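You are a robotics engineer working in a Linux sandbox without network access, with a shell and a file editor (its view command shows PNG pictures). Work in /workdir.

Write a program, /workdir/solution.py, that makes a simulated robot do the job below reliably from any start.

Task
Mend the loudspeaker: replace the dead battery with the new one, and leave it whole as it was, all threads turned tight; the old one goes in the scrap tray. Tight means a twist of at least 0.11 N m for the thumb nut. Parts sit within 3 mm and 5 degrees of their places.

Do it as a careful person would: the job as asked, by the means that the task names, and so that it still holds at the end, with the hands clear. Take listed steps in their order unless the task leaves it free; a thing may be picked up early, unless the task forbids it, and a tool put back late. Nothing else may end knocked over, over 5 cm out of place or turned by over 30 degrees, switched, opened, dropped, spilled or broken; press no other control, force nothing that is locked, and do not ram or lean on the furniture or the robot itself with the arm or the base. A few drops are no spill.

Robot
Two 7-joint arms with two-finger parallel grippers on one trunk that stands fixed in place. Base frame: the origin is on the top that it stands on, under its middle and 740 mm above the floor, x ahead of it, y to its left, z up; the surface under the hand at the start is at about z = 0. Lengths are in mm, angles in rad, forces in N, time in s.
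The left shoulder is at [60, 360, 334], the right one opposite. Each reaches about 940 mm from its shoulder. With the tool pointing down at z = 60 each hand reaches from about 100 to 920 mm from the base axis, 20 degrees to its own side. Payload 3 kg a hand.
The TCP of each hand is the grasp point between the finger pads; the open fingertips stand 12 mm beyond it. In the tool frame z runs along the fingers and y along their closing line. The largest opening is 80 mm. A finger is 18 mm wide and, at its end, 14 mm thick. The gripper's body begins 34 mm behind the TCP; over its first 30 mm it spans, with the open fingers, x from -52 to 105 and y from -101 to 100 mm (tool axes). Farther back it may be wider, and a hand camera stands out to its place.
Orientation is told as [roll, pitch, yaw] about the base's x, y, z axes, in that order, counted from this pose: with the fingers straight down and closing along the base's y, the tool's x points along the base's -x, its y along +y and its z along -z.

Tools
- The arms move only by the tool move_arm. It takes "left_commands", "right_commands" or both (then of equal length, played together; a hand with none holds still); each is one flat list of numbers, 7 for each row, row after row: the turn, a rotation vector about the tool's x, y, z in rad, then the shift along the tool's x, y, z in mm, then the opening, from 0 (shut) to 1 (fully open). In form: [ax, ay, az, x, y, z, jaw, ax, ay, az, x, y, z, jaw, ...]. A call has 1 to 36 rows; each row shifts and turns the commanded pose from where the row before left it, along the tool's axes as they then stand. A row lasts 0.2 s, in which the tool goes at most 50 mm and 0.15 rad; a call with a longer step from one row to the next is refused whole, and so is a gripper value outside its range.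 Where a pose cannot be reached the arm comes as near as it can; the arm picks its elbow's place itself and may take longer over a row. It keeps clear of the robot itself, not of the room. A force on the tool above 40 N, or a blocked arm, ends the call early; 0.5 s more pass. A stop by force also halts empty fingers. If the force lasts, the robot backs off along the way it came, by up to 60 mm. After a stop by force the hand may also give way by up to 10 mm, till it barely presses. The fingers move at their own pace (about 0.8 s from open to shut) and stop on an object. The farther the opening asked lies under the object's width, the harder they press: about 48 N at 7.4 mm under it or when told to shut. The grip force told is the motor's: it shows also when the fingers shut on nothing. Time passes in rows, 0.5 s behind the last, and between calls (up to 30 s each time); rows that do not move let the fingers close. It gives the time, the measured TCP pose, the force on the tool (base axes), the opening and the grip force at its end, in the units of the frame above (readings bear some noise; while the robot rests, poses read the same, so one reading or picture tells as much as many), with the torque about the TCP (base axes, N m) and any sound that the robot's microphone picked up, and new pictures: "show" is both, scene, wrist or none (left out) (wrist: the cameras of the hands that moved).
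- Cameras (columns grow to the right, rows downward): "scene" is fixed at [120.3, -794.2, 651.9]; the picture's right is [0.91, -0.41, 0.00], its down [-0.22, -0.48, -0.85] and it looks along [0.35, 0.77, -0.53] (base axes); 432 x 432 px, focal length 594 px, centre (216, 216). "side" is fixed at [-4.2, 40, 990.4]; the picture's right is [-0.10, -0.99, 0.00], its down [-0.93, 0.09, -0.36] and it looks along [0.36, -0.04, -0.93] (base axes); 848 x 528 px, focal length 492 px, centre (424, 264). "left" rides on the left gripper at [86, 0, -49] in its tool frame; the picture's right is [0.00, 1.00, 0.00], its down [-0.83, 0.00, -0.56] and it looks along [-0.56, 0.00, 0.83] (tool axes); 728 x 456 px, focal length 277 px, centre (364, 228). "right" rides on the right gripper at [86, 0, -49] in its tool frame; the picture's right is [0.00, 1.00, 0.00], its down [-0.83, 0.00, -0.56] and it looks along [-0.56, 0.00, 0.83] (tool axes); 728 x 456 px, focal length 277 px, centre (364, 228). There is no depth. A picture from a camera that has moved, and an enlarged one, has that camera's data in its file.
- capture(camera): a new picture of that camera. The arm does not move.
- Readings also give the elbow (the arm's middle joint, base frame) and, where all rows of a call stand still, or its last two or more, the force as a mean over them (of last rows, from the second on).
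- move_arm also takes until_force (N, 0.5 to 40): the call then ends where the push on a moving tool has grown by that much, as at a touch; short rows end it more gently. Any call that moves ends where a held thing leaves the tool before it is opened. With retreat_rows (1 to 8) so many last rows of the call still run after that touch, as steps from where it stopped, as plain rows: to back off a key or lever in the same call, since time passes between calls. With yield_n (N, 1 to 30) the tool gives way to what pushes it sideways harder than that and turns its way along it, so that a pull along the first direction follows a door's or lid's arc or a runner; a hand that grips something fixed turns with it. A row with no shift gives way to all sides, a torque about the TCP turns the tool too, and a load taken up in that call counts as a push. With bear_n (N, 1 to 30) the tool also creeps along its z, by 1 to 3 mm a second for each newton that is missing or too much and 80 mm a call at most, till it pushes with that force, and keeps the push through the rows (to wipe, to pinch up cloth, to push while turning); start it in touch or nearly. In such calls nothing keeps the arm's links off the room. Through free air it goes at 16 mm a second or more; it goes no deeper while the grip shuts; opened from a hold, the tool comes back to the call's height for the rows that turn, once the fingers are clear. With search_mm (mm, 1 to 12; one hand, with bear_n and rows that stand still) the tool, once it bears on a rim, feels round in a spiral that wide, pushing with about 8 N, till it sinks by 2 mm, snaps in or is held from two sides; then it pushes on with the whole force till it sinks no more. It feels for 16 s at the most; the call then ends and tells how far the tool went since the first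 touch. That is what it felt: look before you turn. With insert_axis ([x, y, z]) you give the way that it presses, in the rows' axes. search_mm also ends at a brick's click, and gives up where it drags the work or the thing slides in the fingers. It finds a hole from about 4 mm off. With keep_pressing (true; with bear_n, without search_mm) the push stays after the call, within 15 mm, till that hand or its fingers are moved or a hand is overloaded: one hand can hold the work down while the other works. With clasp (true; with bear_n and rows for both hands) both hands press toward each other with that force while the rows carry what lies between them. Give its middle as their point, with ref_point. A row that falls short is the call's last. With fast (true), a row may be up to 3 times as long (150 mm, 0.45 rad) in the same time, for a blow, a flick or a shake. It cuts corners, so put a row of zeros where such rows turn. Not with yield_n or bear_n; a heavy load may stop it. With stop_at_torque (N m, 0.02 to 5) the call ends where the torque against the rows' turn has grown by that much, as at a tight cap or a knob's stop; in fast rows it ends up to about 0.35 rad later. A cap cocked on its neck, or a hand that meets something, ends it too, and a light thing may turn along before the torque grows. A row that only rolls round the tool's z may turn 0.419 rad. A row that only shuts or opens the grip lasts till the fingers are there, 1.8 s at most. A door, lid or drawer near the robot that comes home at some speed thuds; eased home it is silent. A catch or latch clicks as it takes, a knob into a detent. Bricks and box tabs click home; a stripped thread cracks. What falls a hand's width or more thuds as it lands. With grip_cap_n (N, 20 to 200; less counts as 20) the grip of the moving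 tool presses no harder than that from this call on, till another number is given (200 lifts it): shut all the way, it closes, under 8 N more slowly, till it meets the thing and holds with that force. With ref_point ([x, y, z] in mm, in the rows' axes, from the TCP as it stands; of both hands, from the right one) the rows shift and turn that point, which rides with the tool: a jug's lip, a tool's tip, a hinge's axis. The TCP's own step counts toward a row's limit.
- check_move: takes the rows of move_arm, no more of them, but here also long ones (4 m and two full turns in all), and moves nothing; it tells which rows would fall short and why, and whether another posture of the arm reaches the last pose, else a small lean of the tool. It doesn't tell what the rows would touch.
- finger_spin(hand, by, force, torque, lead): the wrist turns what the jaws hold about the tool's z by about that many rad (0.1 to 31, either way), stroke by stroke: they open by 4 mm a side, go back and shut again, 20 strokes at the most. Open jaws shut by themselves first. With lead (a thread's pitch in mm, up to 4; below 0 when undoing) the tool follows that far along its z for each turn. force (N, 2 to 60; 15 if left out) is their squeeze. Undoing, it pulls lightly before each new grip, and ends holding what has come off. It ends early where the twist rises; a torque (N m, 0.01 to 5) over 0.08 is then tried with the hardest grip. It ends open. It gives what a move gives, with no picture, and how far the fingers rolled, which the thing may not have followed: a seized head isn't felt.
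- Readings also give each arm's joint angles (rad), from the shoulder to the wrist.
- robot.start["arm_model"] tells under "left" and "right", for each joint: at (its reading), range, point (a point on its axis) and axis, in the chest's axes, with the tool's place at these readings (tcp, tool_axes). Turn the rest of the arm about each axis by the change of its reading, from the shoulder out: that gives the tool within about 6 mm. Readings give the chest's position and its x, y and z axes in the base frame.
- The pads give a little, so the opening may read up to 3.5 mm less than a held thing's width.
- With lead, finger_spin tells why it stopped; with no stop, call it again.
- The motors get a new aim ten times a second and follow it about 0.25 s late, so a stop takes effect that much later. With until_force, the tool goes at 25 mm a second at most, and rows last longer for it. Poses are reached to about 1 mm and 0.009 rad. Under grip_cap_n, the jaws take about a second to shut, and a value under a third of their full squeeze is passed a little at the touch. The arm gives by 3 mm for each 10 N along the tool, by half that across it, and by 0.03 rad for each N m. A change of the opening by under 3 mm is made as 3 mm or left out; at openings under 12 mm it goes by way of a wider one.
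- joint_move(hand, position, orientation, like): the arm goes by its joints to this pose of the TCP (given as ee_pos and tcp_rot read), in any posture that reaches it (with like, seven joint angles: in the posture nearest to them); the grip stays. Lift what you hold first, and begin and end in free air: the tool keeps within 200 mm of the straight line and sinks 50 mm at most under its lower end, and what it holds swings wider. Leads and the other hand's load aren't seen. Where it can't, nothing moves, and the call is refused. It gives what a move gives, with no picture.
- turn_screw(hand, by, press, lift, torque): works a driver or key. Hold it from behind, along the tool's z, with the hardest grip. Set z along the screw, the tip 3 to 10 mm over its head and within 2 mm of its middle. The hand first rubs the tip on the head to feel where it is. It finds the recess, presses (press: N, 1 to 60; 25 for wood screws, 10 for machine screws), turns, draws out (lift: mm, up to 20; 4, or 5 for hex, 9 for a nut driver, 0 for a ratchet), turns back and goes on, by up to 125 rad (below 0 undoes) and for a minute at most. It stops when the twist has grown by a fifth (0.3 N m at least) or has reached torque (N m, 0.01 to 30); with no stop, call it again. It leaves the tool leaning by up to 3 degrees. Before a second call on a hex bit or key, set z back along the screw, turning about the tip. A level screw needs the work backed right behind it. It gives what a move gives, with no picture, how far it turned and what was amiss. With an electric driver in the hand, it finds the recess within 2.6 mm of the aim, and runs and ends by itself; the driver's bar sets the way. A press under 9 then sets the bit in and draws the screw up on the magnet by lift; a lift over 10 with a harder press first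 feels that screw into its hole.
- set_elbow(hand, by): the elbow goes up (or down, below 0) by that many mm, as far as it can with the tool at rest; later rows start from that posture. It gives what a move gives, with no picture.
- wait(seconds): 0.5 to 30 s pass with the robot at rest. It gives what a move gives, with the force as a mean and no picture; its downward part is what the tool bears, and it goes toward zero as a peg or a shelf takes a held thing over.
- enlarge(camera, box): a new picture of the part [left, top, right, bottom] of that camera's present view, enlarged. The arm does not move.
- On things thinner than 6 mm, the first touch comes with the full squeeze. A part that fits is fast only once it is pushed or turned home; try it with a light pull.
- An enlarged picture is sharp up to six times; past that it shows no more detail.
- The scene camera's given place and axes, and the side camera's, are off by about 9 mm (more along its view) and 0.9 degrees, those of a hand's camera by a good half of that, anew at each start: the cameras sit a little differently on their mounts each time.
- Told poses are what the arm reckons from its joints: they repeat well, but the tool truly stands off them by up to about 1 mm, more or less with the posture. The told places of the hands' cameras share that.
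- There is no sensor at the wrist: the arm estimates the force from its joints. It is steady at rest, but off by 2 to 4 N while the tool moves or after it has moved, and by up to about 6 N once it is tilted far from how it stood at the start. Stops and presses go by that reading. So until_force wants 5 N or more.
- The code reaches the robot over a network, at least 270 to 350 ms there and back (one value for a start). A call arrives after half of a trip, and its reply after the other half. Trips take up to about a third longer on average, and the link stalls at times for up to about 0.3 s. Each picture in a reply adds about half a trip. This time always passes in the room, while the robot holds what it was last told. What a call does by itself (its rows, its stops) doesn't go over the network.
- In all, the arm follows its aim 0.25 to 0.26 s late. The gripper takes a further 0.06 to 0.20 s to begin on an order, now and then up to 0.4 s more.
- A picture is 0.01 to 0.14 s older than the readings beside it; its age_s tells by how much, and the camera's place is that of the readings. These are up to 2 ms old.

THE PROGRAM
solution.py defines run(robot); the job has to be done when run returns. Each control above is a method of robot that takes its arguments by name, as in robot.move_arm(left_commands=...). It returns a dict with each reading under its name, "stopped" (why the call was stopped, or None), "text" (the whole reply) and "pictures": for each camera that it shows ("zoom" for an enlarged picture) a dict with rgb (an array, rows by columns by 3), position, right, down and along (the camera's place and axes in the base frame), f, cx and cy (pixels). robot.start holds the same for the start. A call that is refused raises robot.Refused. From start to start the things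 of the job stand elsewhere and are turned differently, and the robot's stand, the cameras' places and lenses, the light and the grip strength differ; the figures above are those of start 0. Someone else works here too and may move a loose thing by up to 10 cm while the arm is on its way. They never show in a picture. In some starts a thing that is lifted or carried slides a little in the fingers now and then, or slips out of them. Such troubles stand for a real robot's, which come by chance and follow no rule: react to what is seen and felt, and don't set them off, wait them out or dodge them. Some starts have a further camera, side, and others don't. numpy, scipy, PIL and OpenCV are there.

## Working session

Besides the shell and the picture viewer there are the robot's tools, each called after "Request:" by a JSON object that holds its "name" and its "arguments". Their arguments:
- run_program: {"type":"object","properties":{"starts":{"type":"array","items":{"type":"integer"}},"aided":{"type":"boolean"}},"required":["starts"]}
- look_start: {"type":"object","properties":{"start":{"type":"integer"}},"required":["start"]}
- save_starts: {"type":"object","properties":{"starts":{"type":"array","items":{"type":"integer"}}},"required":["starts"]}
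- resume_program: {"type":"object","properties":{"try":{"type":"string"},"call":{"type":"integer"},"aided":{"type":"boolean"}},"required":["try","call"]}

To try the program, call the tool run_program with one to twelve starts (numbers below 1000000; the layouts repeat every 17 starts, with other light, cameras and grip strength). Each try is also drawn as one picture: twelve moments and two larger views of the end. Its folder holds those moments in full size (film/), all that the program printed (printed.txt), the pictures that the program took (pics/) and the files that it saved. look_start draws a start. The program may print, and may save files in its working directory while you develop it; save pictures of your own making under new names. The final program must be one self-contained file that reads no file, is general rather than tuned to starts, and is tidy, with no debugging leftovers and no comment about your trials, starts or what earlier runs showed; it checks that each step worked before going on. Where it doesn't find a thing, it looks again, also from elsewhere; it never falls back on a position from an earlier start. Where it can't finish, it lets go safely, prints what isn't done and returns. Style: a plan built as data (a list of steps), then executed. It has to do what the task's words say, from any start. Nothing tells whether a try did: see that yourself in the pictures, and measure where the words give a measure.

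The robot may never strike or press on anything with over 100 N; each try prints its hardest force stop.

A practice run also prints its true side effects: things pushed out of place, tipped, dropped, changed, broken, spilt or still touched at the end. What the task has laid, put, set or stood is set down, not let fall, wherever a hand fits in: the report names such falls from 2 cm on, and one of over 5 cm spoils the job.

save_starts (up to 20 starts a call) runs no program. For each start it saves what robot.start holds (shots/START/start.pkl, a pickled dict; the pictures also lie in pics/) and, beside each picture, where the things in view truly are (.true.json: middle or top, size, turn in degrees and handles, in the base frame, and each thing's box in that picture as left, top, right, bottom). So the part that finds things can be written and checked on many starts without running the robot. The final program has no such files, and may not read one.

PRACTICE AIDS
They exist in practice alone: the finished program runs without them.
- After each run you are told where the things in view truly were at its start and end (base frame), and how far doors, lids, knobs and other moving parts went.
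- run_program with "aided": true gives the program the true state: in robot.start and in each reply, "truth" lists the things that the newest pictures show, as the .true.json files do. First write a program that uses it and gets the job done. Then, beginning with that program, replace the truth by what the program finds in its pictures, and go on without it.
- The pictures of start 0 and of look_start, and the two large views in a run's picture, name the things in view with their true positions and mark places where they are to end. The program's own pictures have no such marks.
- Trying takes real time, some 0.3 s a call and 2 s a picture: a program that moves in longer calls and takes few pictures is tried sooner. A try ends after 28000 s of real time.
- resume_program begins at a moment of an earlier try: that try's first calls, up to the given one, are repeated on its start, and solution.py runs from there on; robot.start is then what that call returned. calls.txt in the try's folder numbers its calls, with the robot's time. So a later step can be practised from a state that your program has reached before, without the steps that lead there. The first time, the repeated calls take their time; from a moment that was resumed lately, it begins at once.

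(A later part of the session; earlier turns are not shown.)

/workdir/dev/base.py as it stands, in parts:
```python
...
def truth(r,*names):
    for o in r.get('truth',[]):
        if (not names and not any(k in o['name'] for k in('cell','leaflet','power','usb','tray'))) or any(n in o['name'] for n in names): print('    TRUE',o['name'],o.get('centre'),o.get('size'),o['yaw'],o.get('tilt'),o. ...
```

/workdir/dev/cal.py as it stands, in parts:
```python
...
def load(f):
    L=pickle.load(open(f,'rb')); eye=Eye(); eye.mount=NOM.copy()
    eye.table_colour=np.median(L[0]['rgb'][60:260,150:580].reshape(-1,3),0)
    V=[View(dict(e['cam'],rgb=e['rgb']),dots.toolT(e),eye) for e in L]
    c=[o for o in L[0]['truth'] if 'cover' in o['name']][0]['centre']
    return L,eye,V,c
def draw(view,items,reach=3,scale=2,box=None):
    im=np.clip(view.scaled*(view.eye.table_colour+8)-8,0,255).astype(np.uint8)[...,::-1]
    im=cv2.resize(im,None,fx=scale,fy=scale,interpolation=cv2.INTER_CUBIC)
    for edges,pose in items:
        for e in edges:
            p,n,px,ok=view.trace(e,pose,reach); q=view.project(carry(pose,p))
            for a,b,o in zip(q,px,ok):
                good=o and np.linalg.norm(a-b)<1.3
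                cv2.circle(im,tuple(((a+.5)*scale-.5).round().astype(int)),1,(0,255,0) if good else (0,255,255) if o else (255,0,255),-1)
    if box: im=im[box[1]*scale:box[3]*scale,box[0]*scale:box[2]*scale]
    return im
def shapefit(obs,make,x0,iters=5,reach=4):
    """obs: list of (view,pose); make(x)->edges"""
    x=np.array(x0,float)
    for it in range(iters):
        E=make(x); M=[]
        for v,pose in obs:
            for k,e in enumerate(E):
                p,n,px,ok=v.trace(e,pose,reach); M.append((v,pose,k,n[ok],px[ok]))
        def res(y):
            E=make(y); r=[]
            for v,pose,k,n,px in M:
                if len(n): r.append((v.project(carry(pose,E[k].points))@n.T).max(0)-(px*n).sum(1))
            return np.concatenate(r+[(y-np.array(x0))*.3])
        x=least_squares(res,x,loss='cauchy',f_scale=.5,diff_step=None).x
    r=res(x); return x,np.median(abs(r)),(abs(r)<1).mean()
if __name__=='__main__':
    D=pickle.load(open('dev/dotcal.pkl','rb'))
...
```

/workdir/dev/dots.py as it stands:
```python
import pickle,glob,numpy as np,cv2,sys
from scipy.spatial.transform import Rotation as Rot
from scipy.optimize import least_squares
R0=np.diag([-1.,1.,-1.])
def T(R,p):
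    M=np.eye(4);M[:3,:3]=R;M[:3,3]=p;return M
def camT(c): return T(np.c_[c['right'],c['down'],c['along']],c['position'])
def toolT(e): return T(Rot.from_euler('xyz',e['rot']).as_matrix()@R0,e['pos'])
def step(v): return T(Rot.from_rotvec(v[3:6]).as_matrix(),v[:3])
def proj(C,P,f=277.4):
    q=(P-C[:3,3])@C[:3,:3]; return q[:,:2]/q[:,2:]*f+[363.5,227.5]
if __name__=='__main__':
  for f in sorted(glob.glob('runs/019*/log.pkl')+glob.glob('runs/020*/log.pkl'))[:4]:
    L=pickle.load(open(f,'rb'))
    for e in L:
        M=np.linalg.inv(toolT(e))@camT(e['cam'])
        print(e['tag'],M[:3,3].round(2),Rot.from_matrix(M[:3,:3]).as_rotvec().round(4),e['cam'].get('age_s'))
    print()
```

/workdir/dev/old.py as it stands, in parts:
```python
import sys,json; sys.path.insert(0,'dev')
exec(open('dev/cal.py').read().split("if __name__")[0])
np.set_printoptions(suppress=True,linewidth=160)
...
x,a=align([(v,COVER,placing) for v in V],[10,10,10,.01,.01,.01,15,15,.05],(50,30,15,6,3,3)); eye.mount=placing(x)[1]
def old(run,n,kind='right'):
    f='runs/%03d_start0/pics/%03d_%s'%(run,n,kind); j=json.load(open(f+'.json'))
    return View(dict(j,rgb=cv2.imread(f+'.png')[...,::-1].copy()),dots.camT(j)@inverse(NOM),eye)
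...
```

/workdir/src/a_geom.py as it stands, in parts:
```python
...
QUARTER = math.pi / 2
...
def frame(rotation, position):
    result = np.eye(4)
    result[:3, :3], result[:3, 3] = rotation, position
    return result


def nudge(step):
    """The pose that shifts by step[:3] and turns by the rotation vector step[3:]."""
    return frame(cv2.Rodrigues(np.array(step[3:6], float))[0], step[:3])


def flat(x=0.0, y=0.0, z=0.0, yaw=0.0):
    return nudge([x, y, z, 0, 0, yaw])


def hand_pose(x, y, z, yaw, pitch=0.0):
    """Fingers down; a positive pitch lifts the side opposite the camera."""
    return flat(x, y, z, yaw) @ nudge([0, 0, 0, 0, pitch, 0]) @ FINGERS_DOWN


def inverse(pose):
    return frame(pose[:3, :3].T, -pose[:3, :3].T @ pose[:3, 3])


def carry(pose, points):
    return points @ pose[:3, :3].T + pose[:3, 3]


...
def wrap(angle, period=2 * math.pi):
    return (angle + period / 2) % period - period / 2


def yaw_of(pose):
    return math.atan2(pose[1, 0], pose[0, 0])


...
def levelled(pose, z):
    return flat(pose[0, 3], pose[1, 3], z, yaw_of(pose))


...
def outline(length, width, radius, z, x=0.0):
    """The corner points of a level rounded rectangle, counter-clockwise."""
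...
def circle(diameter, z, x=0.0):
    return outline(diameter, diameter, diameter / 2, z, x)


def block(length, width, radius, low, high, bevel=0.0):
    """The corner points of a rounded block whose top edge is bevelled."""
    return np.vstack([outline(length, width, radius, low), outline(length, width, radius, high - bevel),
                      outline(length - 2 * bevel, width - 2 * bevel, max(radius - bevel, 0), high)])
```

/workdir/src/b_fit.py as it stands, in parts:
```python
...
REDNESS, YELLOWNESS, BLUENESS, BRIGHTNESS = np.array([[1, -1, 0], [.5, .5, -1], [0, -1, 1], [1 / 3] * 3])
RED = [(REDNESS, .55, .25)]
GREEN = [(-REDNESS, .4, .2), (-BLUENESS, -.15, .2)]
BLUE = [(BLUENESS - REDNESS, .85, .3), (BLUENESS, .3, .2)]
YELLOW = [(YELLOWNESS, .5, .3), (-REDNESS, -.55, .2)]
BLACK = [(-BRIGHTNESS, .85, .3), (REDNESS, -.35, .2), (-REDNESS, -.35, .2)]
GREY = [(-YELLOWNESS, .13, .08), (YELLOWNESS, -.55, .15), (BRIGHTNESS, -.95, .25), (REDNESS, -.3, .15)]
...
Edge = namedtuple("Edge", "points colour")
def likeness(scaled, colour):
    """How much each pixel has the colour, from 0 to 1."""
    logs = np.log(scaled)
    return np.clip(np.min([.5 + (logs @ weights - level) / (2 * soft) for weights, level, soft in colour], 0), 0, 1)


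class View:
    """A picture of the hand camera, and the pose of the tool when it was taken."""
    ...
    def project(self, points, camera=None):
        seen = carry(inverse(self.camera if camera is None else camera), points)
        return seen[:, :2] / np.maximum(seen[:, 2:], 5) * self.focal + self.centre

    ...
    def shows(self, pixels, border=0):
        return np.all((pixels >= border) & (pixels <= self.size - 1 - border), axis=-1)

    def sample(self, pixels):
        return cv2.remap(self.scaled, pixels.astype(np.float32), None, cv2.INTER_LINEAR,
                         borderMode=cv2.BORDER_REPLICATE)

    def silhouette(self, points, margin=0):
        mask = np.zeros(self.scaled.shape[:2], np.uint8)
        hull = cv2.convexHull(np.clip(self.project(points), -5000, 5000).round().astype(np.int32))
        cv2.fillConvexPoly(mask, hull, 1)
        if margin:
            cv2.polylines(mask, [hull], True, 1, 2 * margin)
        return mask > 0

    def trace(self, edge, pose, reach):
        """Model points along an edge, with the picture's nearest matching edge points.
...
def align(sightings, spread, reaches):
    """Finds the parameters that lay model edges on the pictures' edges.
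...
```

View /workdir/v/a.png

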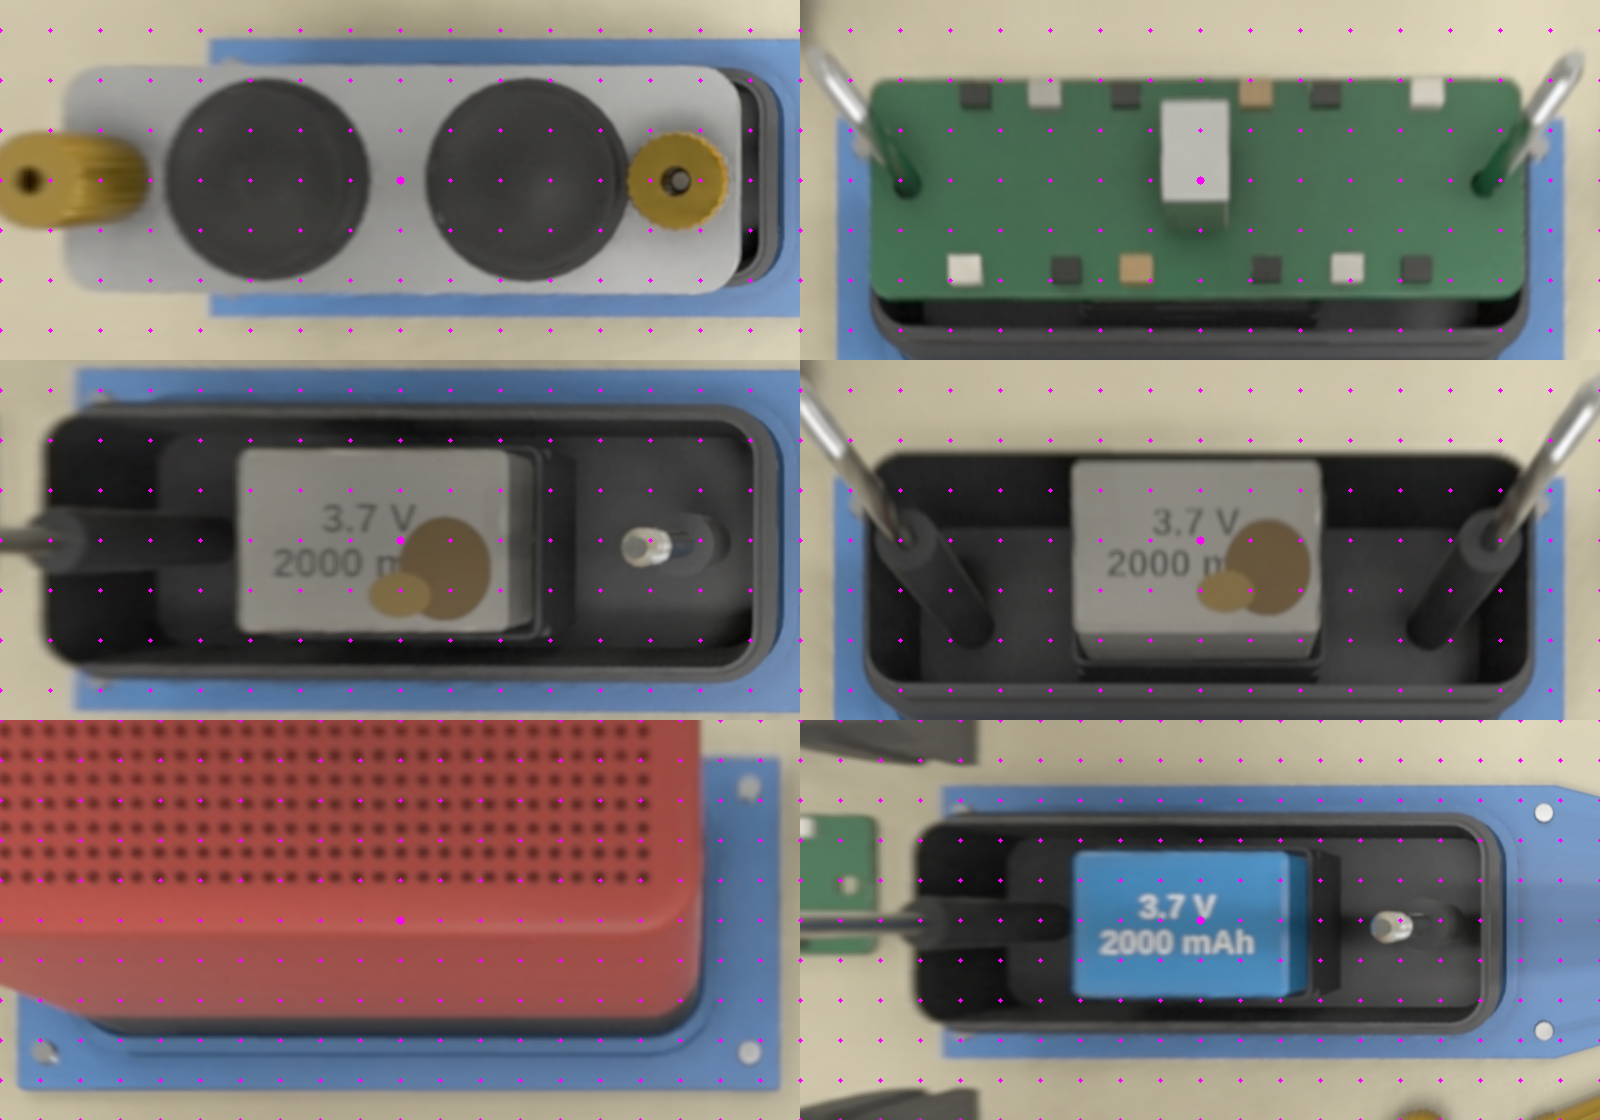

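```bash
cd /workdir; cat > dev/shapes.py <<'EOF'
import sys; sys.path.insert(0,'dev')
exec(open('dev/old.py').read().split("if __name__")[0].replace('exec(open(\'dev/cal.py\').read().split("','XX') if False else open('dev/old.py').read().rsplit("if __name__",1)[0])
def joint(obs,make,x0,groups=None,reach=(8,5,3,3),pr=.3):
    """obs (view,pose); per-group planar offsets"""
    groups=groups or list(range(len(obs))); ng=max(groups)+1; k0=len(x0)
    x=np.r_[x0,np.zeros(3*ng)].astype(float); xi=x.copy()
    PO=lambda y,i: obs[i][1]@flat(y[k0+3*groups[i]],y[k0+3*groups[i]+1],0,y[k0+3*groups[i]+2]/60)
    for rc in reach:
        E=make(x); M=[]
        for i,(v,_) in enumerate(obs):
            for k,e in enumerate(E):
                p,n,px,ok=v.trace(e,PO(x,i),rc); M.append((v,i,k,n[ok],px[ok]))
        def res(y):
            E=make(y); r=[]
            for v,i,k,n,px in M:
                if len(n): r.append((v.project(carry(PO(y,i),E[k].points))@n.T).max(0)-(px*n).sum(1))
            return np.concatenate(r+[(y-xi)*pr])
        x=least_squares(res,x,loss='cauchy',f_scale=max(.5,rc/6)).x
    r=res(x); print('shape',x[:k0].round(2),'off',x[k0:].reshape(-1,3).round(1).tolist(),'med',np.median(abs(r)).round(2),'in',(abs(r)<1).mean().round(2))
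    ims=[]
    for i,(v,_) in enumerate(obs):
        q=v.project(carry(PO(x,i),make(x)[0].points)); a=np.clip(q.min(0)-15,0,v.size).astype(int); b=np.clip(q.max(0)+15,0,v.size).astype(int)
        s=max(1,min(5,int(560/max(b-a))))
        ims.append(draw(v,[(make(x),PO(x,i))],box=(*a,*b),scale=s))
    return ims
def sheet(ims,f='v/a.png',W=1800):
    rows=[[]]
    for im in ims:
        if sum(i.shape[1] for i in rows[-1])+im.shape[1]>W: rows.append([])
        rows[-1].append(im)
    out=[]
    for r in rows:
        h=max(i.shape[0] for i in r); R=np.zeros((h,W,3),np.uint8); x=0
        for i in r: R[:i.shape[0],x:x+i.shape[1]]=i; x+=i.shape[1]
        out.append(R)
    cv2.imwrite(f,np.vstack(out))
if __name__=='__main__':
    S=lambda z:flat(317.3,29.8,z,-QUARTER)
    ims=[]
    print('plate'); ims+=joint([(old(9,34),S(31)),(old(9,35),S(31)),(old(9,39),S(31)),(old(13,94),S(31)),(old(13,95),S(31))],
      lambda y:[Edge(block(y[0],y[1],y[2],y[3],y[4],.4),GREY)]+[Edge(np.vstack([circle(y[5],y[4],s*y[6]),circle(y[5]-1,y[4]+y[7],s*y[6])]),BLACK) for s in(-1,1)],[136,46,10,12,16,40,26,.3],[0,0,0,1,1])
    print('board'); ims+=joint([(old(13,105),S(29)),(old(13,106),S(29)),(old(14,111),S(29))],
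      lambda y:[Edge(block(y[0],y[1],y[2],y[3],y[4]),GREEN)],[132,44,5,0,1.6],[0,0,1])
    print('shell'); ims+=joint([(old(14,119),S(3)),(old(14,121),S(3)),(old(14,141),S(3)),(old(14,133),S(3))],
      lambda y:[Edge(np.vstack([block(y[0],y[1],y[2],y[3],y[4]),outline(y[0]-2*y[5],y[1]-2*y[5],y[2]-y[5],y[6])]),BLACK)],[150,58,12,3,16,2,20],[0,0,1,2])
    sheet(ims)
EOF
python dev/shapes.py
```

```text
plate
shape [135.98  45.96   8.13  10.34  15.54  41.24  25.96   1.08] off [[-0.8, 0.8, -0.1], [-0.3, 0.2, 0.1]] med 0.29 in 0.82
board
shape [132.14  44.17   3.94   0.07   0.64] off [[-1.3, 0.4, 0.1], [-0.8, 0.2, -1.1]] med 0.21 in 0.84
shell
shape [153.77  60.65  14.47   3.53  11.8    4.27  18.59] off [[-0.6, 0.2, -0.2], [-1.2, -0.1, -0.1], [-2.6, 1.0, -0.6]] med 0.18 in 0.9
```

View /workdir/v/a.png

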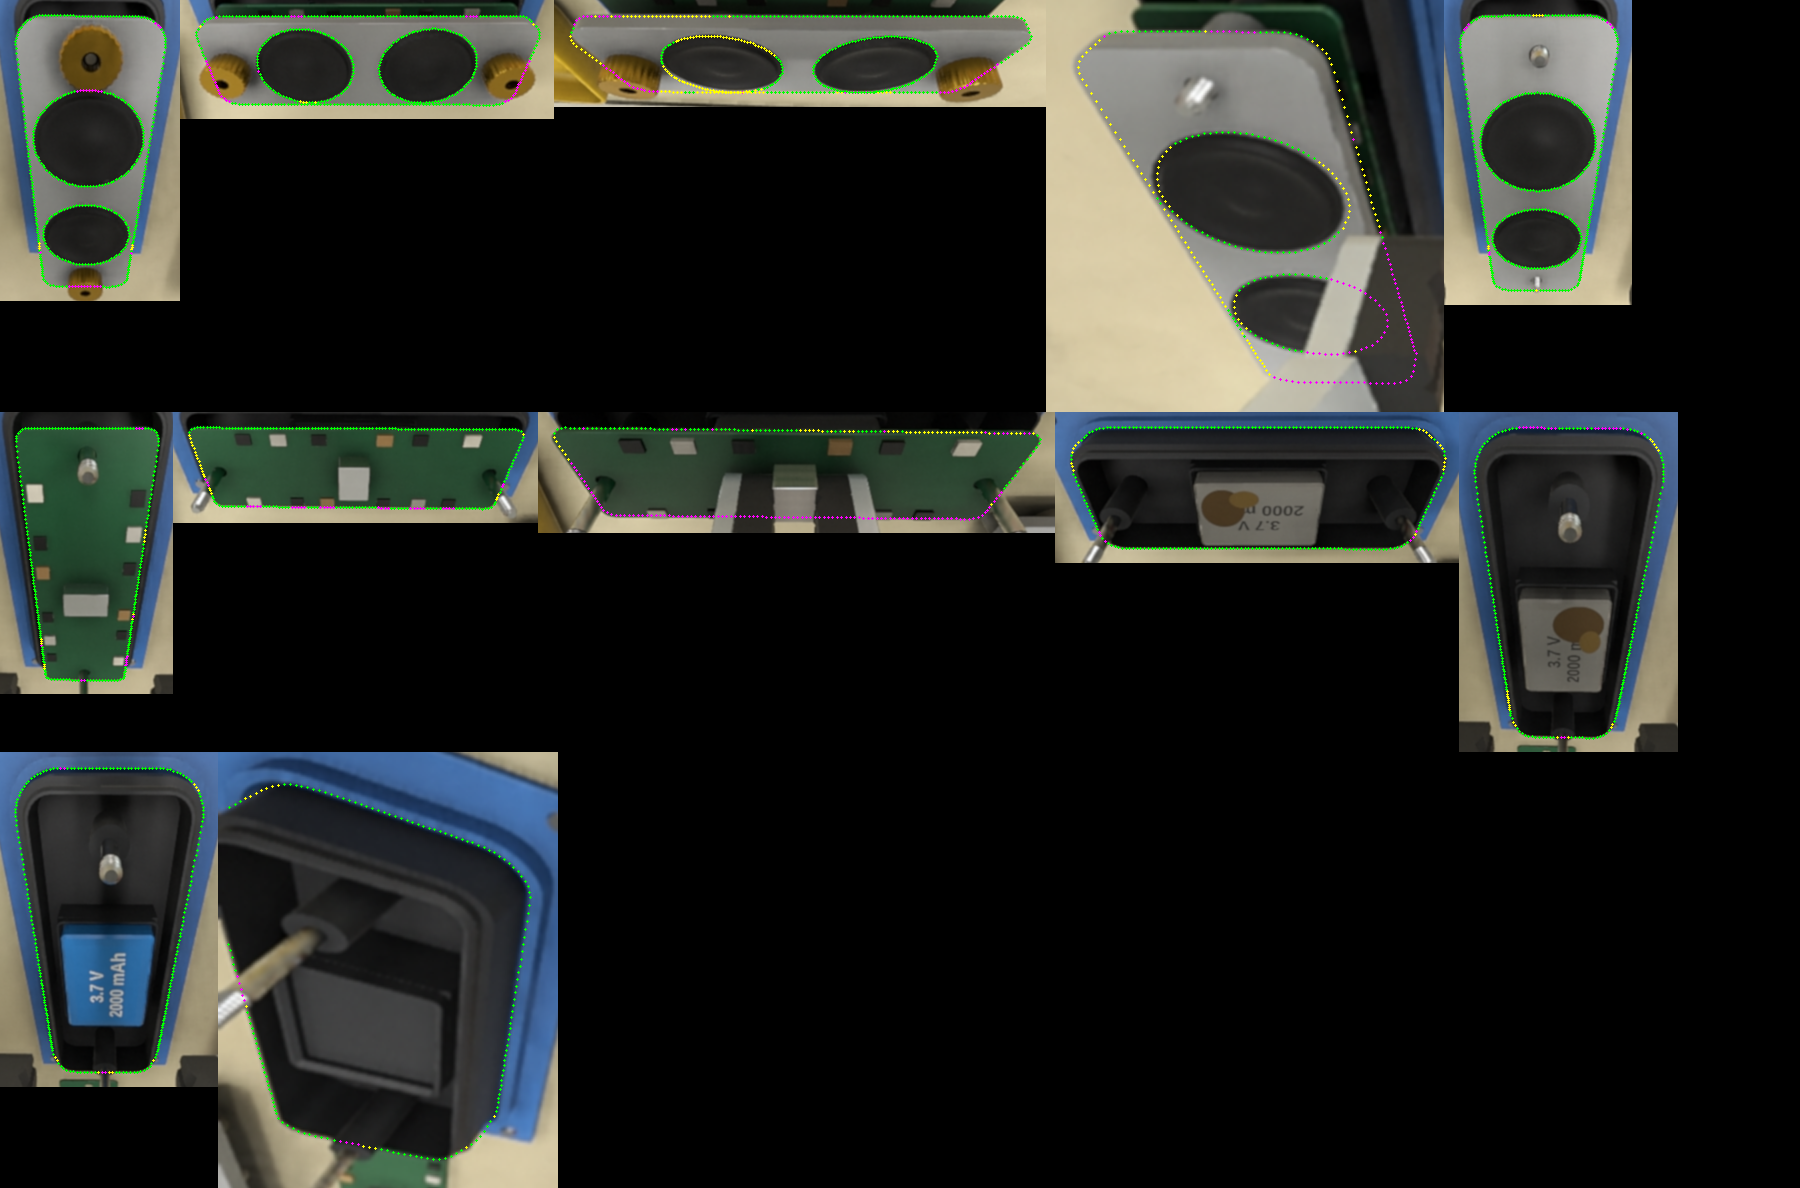

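```bash
cd /workdir; cat > src/c_parts.py <<'EOF'
# ---------------------------------------------------------------- the parts

# A part's frame lies in the middle of its underside, x along its length; the speaker's lies on the table.
# seat: its place in the speaker's frame. entry: the height of its underside where it first meets its seat.
# grips: the hand's yaw, the TCP's height and the width between the pads; the first one suits the speaker.
Part = namedtuple("Part", "name size edges seat entry grips")
Grip = namedtuple("Grip", "yaw height width")

STUD_X, STUD_TOP, THREAD_PITCH, THREAD_TURN = 58.0, 53.0, 0.8, 38.0
JIG_SIZE, SPEAKER_SIZE, TRAY_FLOOR = (190, 84, 8), (150, 58, 61), 4.0
CELL = block(49.8, 33.8, 1.5, 0, 10, .4)
CELL_GRIPS = [Grip(math.pi, 17.3, 34), Grip(QUARTER, 16, 50), Grip(.97, 16, 60), Grip(-.97, 16, 60)]
CONES = [Edge(np.vstack([circle(41, 15.6, x), circle(40, 16.6, x)]), BLACK) for x in (-26, 26)]

COVER = Part("cover", (150, 58, 41), [Edge(block(149.75, 57.75, 11.8, -.3, 40.75, 1), RED)],
             flat(z=19), 24, [Grip(math.pi, 26, 58)])
NUTS = [Part(name, (18, 18, 9.5), [Edge(block(17.3, 17.3, 8.65, 0, 9.5, .5), YELLOW)],
             flat(x, 0, 46.7), STUD_TOP, [Grip(math.pi, 14, 17.5)])
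        for name, x in (("right nut", STUD_X), ("left nut", -STUD_X))]
PLATE = Part("driver plate", (136, 46, 16), [Edge(block(136, 46, 8.1, 11, 15.7, .4), GREY)] + CONES,
             flat(z=30.8), STUD_TOP, [Grip(math.pi, 21, 46)])
BOARD = Part("board", (132, 44, 9), [Edge(block(132, 44, 4, 0, 1.6), GREEN)],
             flat(z=29), STUD_TOP, [Grip(QUARTER, 15, 12)])
DEAD_CELL = Part("dead battery", (50, 34, 10), [Edge(CELL, GREY)], flat(z=18), 23, CELL_GRIPS)
NEW_CELL = Part("new battery", (50, 34, 10), [Edge(CELL, BLUE)], flat(z=18), 23, CELL_GRIPS)
SHELL = Part("shell", (150, 58, 20), [Edge(np.vstack([block(150, 58, 12, 4, 16), outline(146, 54, 10, 19)]), BLACK)],
             flat(z=3), None, [])
TRAY = Part("scrap tray", (120, 100, 24), [Edge(block(120, 100, 12, 0, 24), YELLOW)], None, None, [])


def body_of(size):
    return block(size[0], size[1], min(size[1] / 5, 10), 0, size[2])


def grip_pose(grip, pitch=0.0):
    """The hand's pose in the part's frame."""
    return hand_pose(0, 0, grip.height, grip.yaw, pitch)


EOF
cat > src/d_find.py <<'EOF'
# ---------------------------------------------------------------- finding things

CELL_MM = 2.5
GROUND = np.stack(np.meshgrid(np.arange(0, 760, CELL_MM), np.arange(-620, 720, CELL_MM), indexing="ij"), -1)


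class Eye:
    """What is known about the hand camera: its pose on the tool and the table's colour in its pictures."""

    def __init__(self, picture, tool):
        axes = np.c_[picture["right"], picture["down"], picture["along"]]
        self.mount = inverse(tool) @ frame(Rotation.from_matrix(axes).as_matrix(), picture["position"])
        self.table_colour = np.full(3, 128.0)

    def learn_table(self, view):
        near = GROUND[(np.abs(GROUND[..., 0] - 270) < 140) & (np.abs(GROUND[..., 1] - 50) < 280)][::7]
        pixels = view.project(np.c_[near, np.zeros(len(near))])
        shade = np.median(view.sample(pixels[view.shows(pixels)][None])[0], axis=0)
        self.table_colour = (self.table_colour + 8) * shade - 8
        view.scaled /= shade

    def calibrate(self, views, cover):
        """Corrects the mount from several views of the closed speaker; gives the cover's pose, or None."""
        def placing(values):
            return cover @ flat(values[6], values[7], 0, values[8]), self.mount @ nudge(values[:6])

        values, agreement = align([(view, COVER.edges, placing) for view in views],
                                  [10] * 3 + [.01] * 3 + [15, 15, .05], (50, 30, 15, 6, 3, 3))
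        if agreement < .7:
            return None
        cover, self.mount = placing(values)
        return cover


def refine(views, part, pose, spread=(6, 6, .01, 1e-4, 1e-4, .1), reaches=(14, 6, 3, 3)):
    """The part's pose near the given one, and how well it agrees with the pictures."""
    def placing(values):
        return pose @ nudge(values), views[0].eye.mount

    values, agreement = align([(view, part.edges, placing) for view in views], spread, reaches)
    return placing(values)[0], agreement


def bare_table(view):
    """The pixels that show the table top."""
    logs = cv2.GaussianBlur(np.log(view.scaled), (0, 0), 1.2)
    plain = ((logs @ YELLOWNESS > -.06) & (logs @ YELLOWNESS < .16)
             & (np.abs(logs @ REDNESS) < .09) & (logs @ BRIGHTNESS > -.9))
    labels, count = ndimage.label(ndimage.binary_opening(plain, iterations=2))
    areas = np.bincount(labels.ravel(), minlength=count + 1)
    areas[0] = 0
    return areas[labels] > 4000


def overhead(view, z):
    """The picture as a map of the ground grid at height z, and the cells that it covers."""
    pixels = view.project(np.c_[GROUND.reshape(-1, 2), np.full(GROUND[..., 0].size, z)]).reshape(GROUND.shape)
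    return pixels, view.shows(pixels)


def stencil(edge, yaw, gap):
    """A filter that answers to an edge's colour just inside its outline, and to other colours outside."""
    corners = carry(flat(yaw=yaw), edge.points)[:, 1::-1] / CELL_MM
    half = int(np.abs(corners).max() + gap / CELL_MM + 5)
    inside = np.zeros((2 * half + 1,) * 2, np.uint8)
    cv2.fillConvexPoly(inside, cv2.convexHull(((corners + half) * 16).round().astype(np.int32)), 1, shift=4)
    depth = (ndimage.distance_transform_edt(inside) - ndimage.distance_transform_edt(1 - inside)) * CELL_MM
    inner, outer = (depth > 0) & (depth < 11), (depth < -gap) & (depth > -gap - 7)
    return (inner / inner.sum() - outer / outer.sum()).astype(np.float32)


def search(view, part, z=0.0):
    """The poses at which the part shows lying flat at height z, the best first."""
    top = np.mean([part.edges[0].points[:, 2].min(), part.edges[0].points[:, 2].max()])
    pixels, covered = overhead(view, z + top)
    patch = view.sample(pixels)
    colours = [(likeness(patch, edge.colour) * covered).astype(np.float32) for edge in part.edges]
    yaws = np.arange(0, math.pi, math.pi / 18) if part.size[0] > part.size[1] else np.zeros(1)
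    scores = np.array([np.mean([cv2.filter2D(colour, -1, stencil(edge, yaw, .3 * top + 2))
                                for edge, colour in zip(part.edges, colours)], 0) for yaw in yaws])
    best = scores.max(0)
    peaks = np.argwhere((best == ndimage.maximum_filter(best, int(part.size[1] / CELL_MM))) & (best > .3))
    table = ndimage.binary_fill_holes(bare_table(view))
    found = []
    for row, column in sorted(peaks, key=lambda peak: -best[tuple(peak)])[:8]:
        rough = flat(*GROUND[row, column], z, yaws[scores[:, row, column].argmax()])
        pose, agreement = refine([view], part, rough, reaches=(10, 5, 3, 3))
        body = carry(pose, body_of(part.size))
        surround = view.silhouette(body, 8) & ~view.silhouette(body, 4)
        if agreement > .5 and surround.any() and table[surround].mean() > .3:
            found.append((agreement * best[row, column], pose))
    return [pose for _, pose in sorted(found, key=lambda entry: -entry[0])]


def label_side(view, pose):
    """Above 0 where a battery's long line of print lies on the -y side of this pose, below 0 on the other."""
    x, y = np.meshgrid(np.arange(-21, 21.1, .5), np.arange(-12, 12.1, .5))
    points = carry(pose, np.c_[x.ravel(), y.ravel(), np.full(x.size, CELL[:, 2].max())])
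    face = np.log(view.sample(view.project(points).reshape(*x.shape, 2)))
    ink = np.linalg.norm(face - np.median(face, axis=(0, 1)), axis=2) ** 2 * x ** 2
    return float(-np.sum(ink * np.sign(y)) / np.sum(ink))


# ---------------------------------------------------------------- room to move

ROBOT_FOOTPRINTS = [(flat(20, 0), (170, 100, 105)), (flat(60, 360), (230, 220, 400)), (flat(60, -360), (230, 220, 400))]


def cells_of(points):
    index = np.rint((points[..., :2] - GROUND[0, 0]) / CELL_MM).astype(int)
    return np.clip(index[..., 0], 0, GROUND.shape[0] - 1), np.clip(index[..., 1], 0, GROUND.shape[1] - 1)


def stamp(heights, pose, size):
    corners = carry(pose, body_of(size))
    mask = np.zeros(heights.shape, np.uint8)
    cv2.fillConvexPoly(mask, cv2.convexHull(np.c_[cells_of(corners)[::-1]].astype(np.int32)), 1)
    np.maximum(heights, mask * corners[:, 2].max(), out=heights)


def carve(views, known):
    """The greatest height that unknown things can have on each cell, given the table that the views show."""
    heights = np.full(GROUND.shape[:2], 290.0, np.float32)
    for view in views:
        clear = bare_table(view)
        for pose, size in known:
            clear |= view.silhouette(carry(pose, body_of(size)), 5)
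        clear = (~ndimage.binary_opening(~clear, iterations=2, border_value=1)).astype(np.uint8)
        for z in np.arange(0.0, 290, 8):
            pixels, covered = overhead(view, z)
            heights[(cv2.remap(clear, pixels.astype(np.float32), None, cv2.INTER_NEAREST) > 0)
                    & covered & (heights > z)] = z
    for pose, size in ROBOT_FOOTPRINTS:
        stamp(heights, pose, size)
    return heights


def gripper_points(opening):
    """Points on the underside of the gripper, in the tool frame."""
    def sheet(x_low, x_high, y_low, y_high, z):
        x, y = np.meshgrid(np.linspace(x_low, x_high, int((x_high - x_low) / 14) + 2),
                           np.linspace(y_low, y_high, int((y_high - y_low) / 14) + 2))
        return np.c_[x.ravel(), y.ravel(), np.full(x.size, z)]

    finger = np.vstack([sheet(-9, 9, opening / 2, opening / 2 + 14, 12),
                        sheet(-10, 10, opening / 2 + 20, opening / 2 + 27, -10)])
    return np.vstack([finger, finger * [1, -1, 1], sheet(-30, 30, -101, 101, -34), sheet(40, 105, -26, 26, -34),
                      sheet(-52, -45, -40, 40, -45), circle(130, -130)[::3], circle(150, -220)[::3]])


class Room:
    """A map of heights, and what fits above it."""

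    def __init__(self, heights):
        self.heights, self.widened = heights, {}

    def depth(self, poses, points, margin):
        """How far the points, at each of the poses, reach into anything that is widened by the margin."""
        if margin not in self.widened:
            size = 2 * int(round(margin / CELL_MM)) + 1
            self.widened[margin] = cv2.dilate(self.heights, cv2.getStructuringElement(cv2.MORPH_ELLIPSE, (size, size)))
        poses = np.asarray(poses)
        placed = points @ poses[:, :3, :3].transpose(0, 2, 1) + poses[:, None, :3, 3]
        below = self.widened[margin][cells_of(placed)]
        return np.maximum(np.where(below > 0, below + 3, 1) - placed[..., 2], 0).max(1)


EOF
cat > dev/t_find.py <<'EOF'
import sys,time,pickle,glob; sys.path.insert(0,'dev')
exec(''.join(open('src/'+f).read() for f in('a_geom.py','b_fit.py','c_parts.py','d_find.py')))
import dots
np.set_printoptions(suppress=True,linewidth=160)
NOM=frame(Rotation.from_rotvec([-0.468,-0.468,1.5196]).as_matrix(),[86.0,0,-48.3])
ims=[]
for f in sorted(glob.glob('runs/019*/log.pkl')+glob.glob('runs/02[01]*/log.pkl')):
    L=pickle.load(open(f,'rb')); eye=Eye(L[0]['cam'],dots.toolT(L[0]))
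    mk=lambda e:View(dict(e['cam'],rgb=e['rgb']),dots.toolT(e),eye)
    v=mk(L[1]); eye.learn_table(v); V=[mk(e) for e in L]
    T={o['name']:o for e in L for o in e['truth'] if 'centre' in o}
    t=time.time(); c=search(V[1],COVER,19); dt=time.time()-t
    def err(p,n): o=T[n]; return (p[:2,3]-o['centre'][:2]).round(1).tolist(),round(np.degrees(wrap(yaw_of(p)-np.radians(o['yaw']),math.pi)),1)
    print(f[5:16],'cover',[err(p,'grille cover') for p in c],round(dt,2),end=' ')
    cov=eye.calibrate(V[3:],c[0])
    b=search(V[1],NEW_CELL); tr=search(V[1],TRAY)
    print('bat',[err(p,'new battery') for p in b],'tray',[err(p,'scrap tray') for p in tr],'false',[len(search(v,P)) for v in V[:2] for P in(NUTS[0],PLATE,BOARD,DEAD_CELL)],end=' ')
    B=flat(*T['new battery']['centre'][:2],0,np.radians(T['new battery']['yaw']))
    print('label',[round(label_side(v,refine([v],NEW_CELL,B)[0]),2) for v in V[:2]])
    known=[(levelled(cov,0),JIG_SIZE),(levelled(cov,0),SPEAKER_SIZE),(b[0],NEW_CELL.size),(tr[0],TRAY.size)]
    t=time.time(); h=carve(V[:3],known)
    im=cv2.applyColorMap(np.clip(h/290*255+(h>0)*30,0,255).astype(np.uint8),cv2.COLORMAP_JET)
    for p,s in known+[(flat(*T['leaflet']['centre'][:2],0,np.radians(T['leaflet']['yaw'])),(420,193,1))]:
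        cv2.polylines(im,[cv2.convexHull(np.c_[cells_of(carry(p,body_of(s)))[::-1]].astype(np.int32))],True,(255,255,255))
    ims.append(im[::-1,::-1])
print('carve',time.time()-t)
cv2.imwrite('v/a.png',np.vstack([np.hstack(ims[i:i+3]) for i in (0,3,6,9)]))
EOF
python dev/t_find.py
```

```text
019_start17 cover [([-2.8, 2.6], np.float64(-0.0))] 0.24 bat [([-1.6, 2.0], np.float64(1.8))] tray [] false [0, 0, 0, 2, 0, 0, 0, 0] label [0.77, 0.49]Traceback (most recent call last):
  File "/workdir/dev/t_find.py", line 20, in <module>
    known=[(levelled(cov,0),JIG_SIZE),(levelled(cov,0),SPEAKER_SIZE),(b[0],NEW_CELL.size),(tr[0],TRAY.size)]
                                                                                           ~~^^^
IndexError: list index out of range
```

View /workdir/v/a.png

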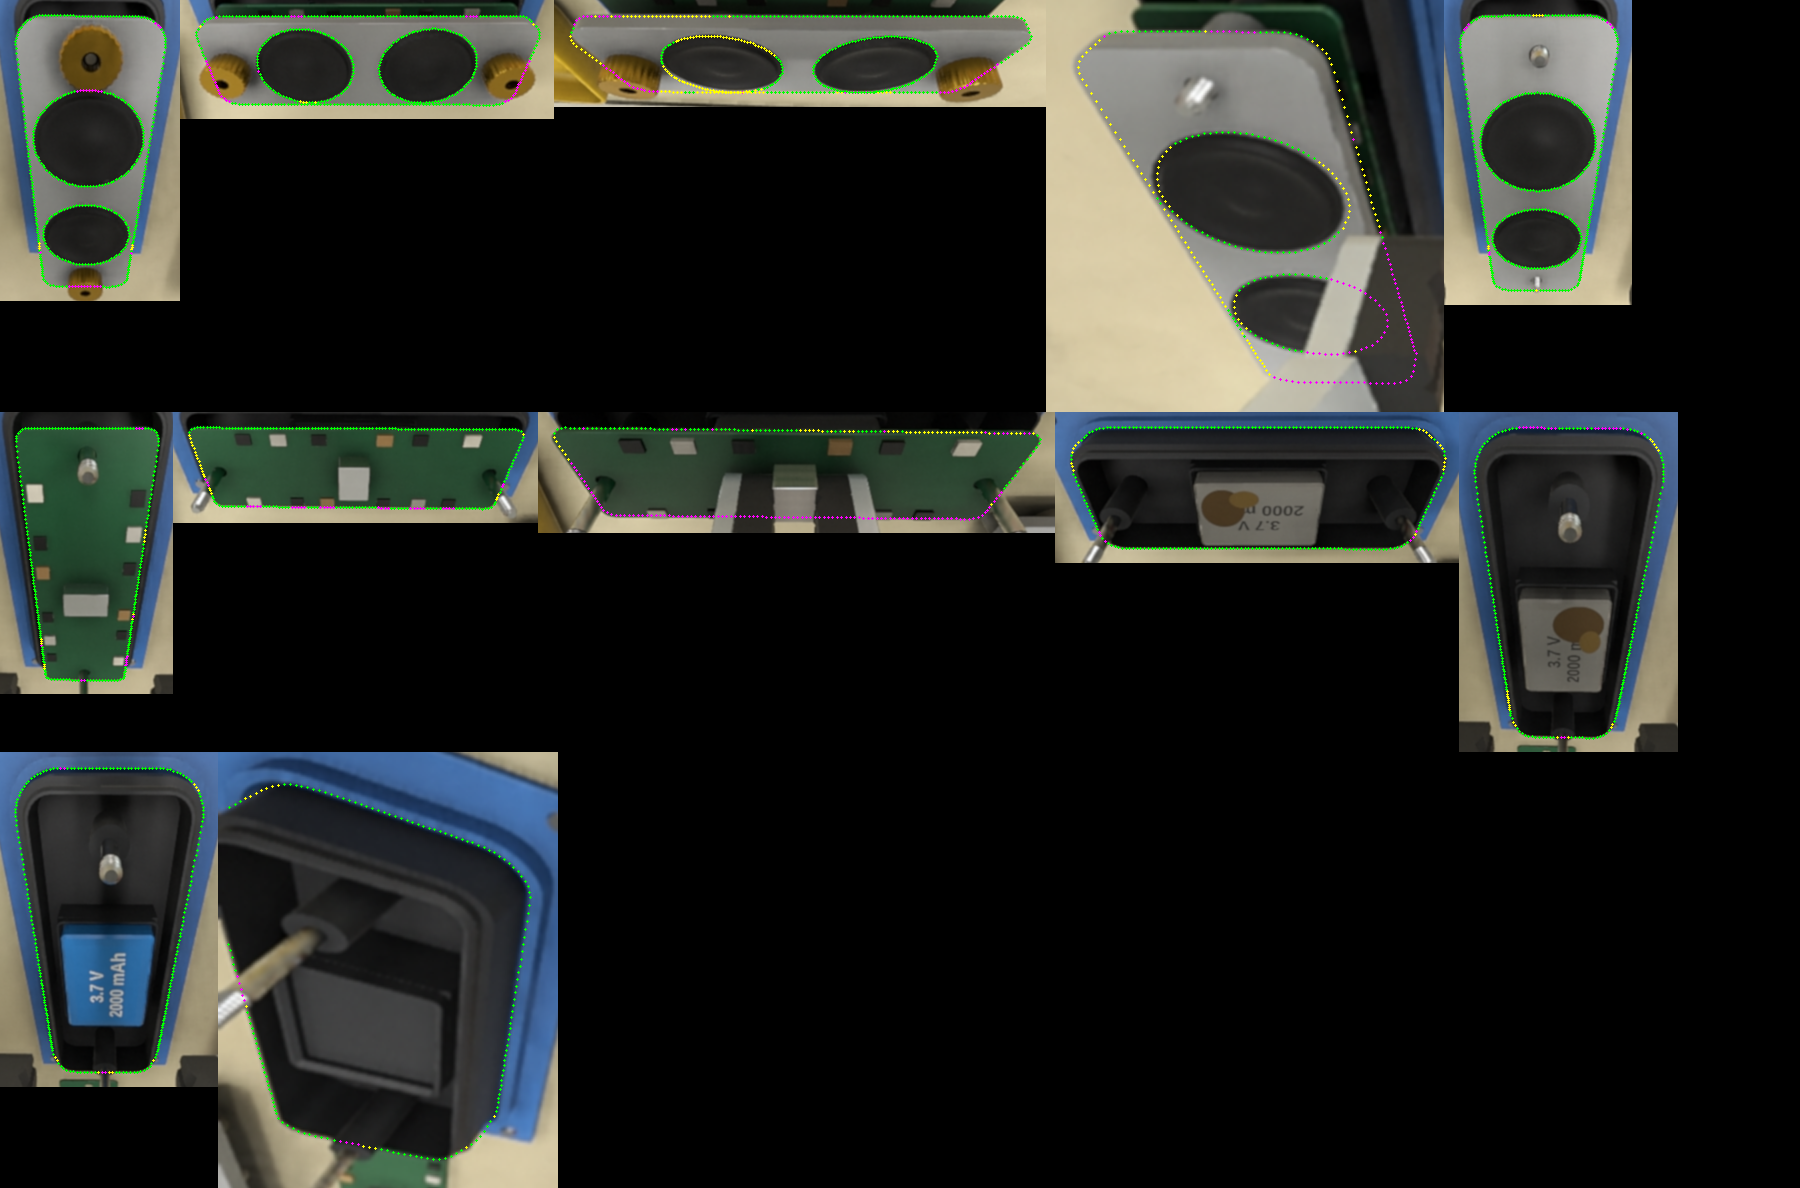

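```bash
cd /workdir; cat > dev/lib.py <<'EOF'
import sys,time,pickle,glob,os; sys.path.insert(0,'dev')
exec(''.join(open('src/'+f).read() for f in sorted(os.listdir('src')) if f[0] in 'abcdef'))
import dots
np.set_printoptions(suppress=True,linewidth=170,legacy='1.25')
NOM=frame(Rotation.from_rotvec([-0.468,-0.468,1.5196]).as_matrix(),[86.0,0,-48.3])
_c=open('dev/cal.py').read(); exec(_c[_c.index('def draw'):_c.index('def shapefit')])
_c=open('dev/shapes.py').read(); exec(_c[_c.index('def joint'):_c.rindex('if __name__')])
def crop(v,items,pad=15,W=560,reach=3):
    q=np.vstack([v.project(carry(p,e[0].points)) for e,p in items]); a=np.clip(q.min(0)-pad,0,v.size-2).astype(int); b=np.clip(q.max(0)+pad,a+2,v.size).astype(int)
    return draw(v,items,reach=reach,box=(*a,*b),scale=max(1,min(6,int(W/max(b-a)))))
def survey_set(f):
    L=pickle.load(open(f,'rb')); eye=Eye(L[0]['cam'],dots.toolT(L[0]))
    mk=lambda e:View(dict(e['cam'],rgb=e['rgb']),dots.toolT(e),eye)
    v=mk(L[1]); eye.learn_table(v); V=[mk(e) for e in L]
    T={o['name']:flat(*o['centre'][:2],o['foot_top_z'][0],np.radians(o['yaw'])) for e in L for o in e['truth'] if 'centre' in o}
    cov=eye.calibrate(V[3:],T['grille cover'])
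    return V,T,cov
SETS=sorted(glob.glob('runs/019*/log.pkl')+glob.glob('runs/02[01]*/log.pkl'))
EOF
cat > dev/t2.py <<'EOF'
exec(open('dev/lib.py').read())
ims=[]
for f in SETS[:1]+SETS[-1:]:
    V,T,cov=survey_set(f)
    r=joint([(V[i],T['scrap tray']) for i in (0,1,2,5,6)],lambda y:[Edge(np.vstack([outline(y[0],y[1],y[2],y[3]),outline(y[0]-2*y[4],y[1]-2*y[4],y[2],0)]),YELLOW)],[120,100,12,24,0],[0]*5)
    ims+=r[1:4:2]
    r=joint([(V[i],T['new battery']) for i in (0,1,2,4)],lambda y:[Edge(block(y[0],y[1],1.5,y[2],y[3],.4),BLUE)],[50,34,0,10],[0]*4)
    ims+=r
sheet(ims)
EOF
python dev/t2.py
```

```text
shape [115.47  95.45   4.69  23.69   1.  ] off [[0.1, -0.3, -0.9]] med 0.47 in 0.78
shape [48.04 31.15 -1.18  9.77] off [[0.7, -0.3, -0.0]] med 0.2 in 0.88
shape [114.97  95.04   9.09  23.32   0.23] off [[-0.4, -0.7, -0.2]] med 0.38 in 0.82
shape [48.14 31.89 -1.23  9.15] off [[0.4, -0.4, -0.2]] med 0.3 in 0.78
```

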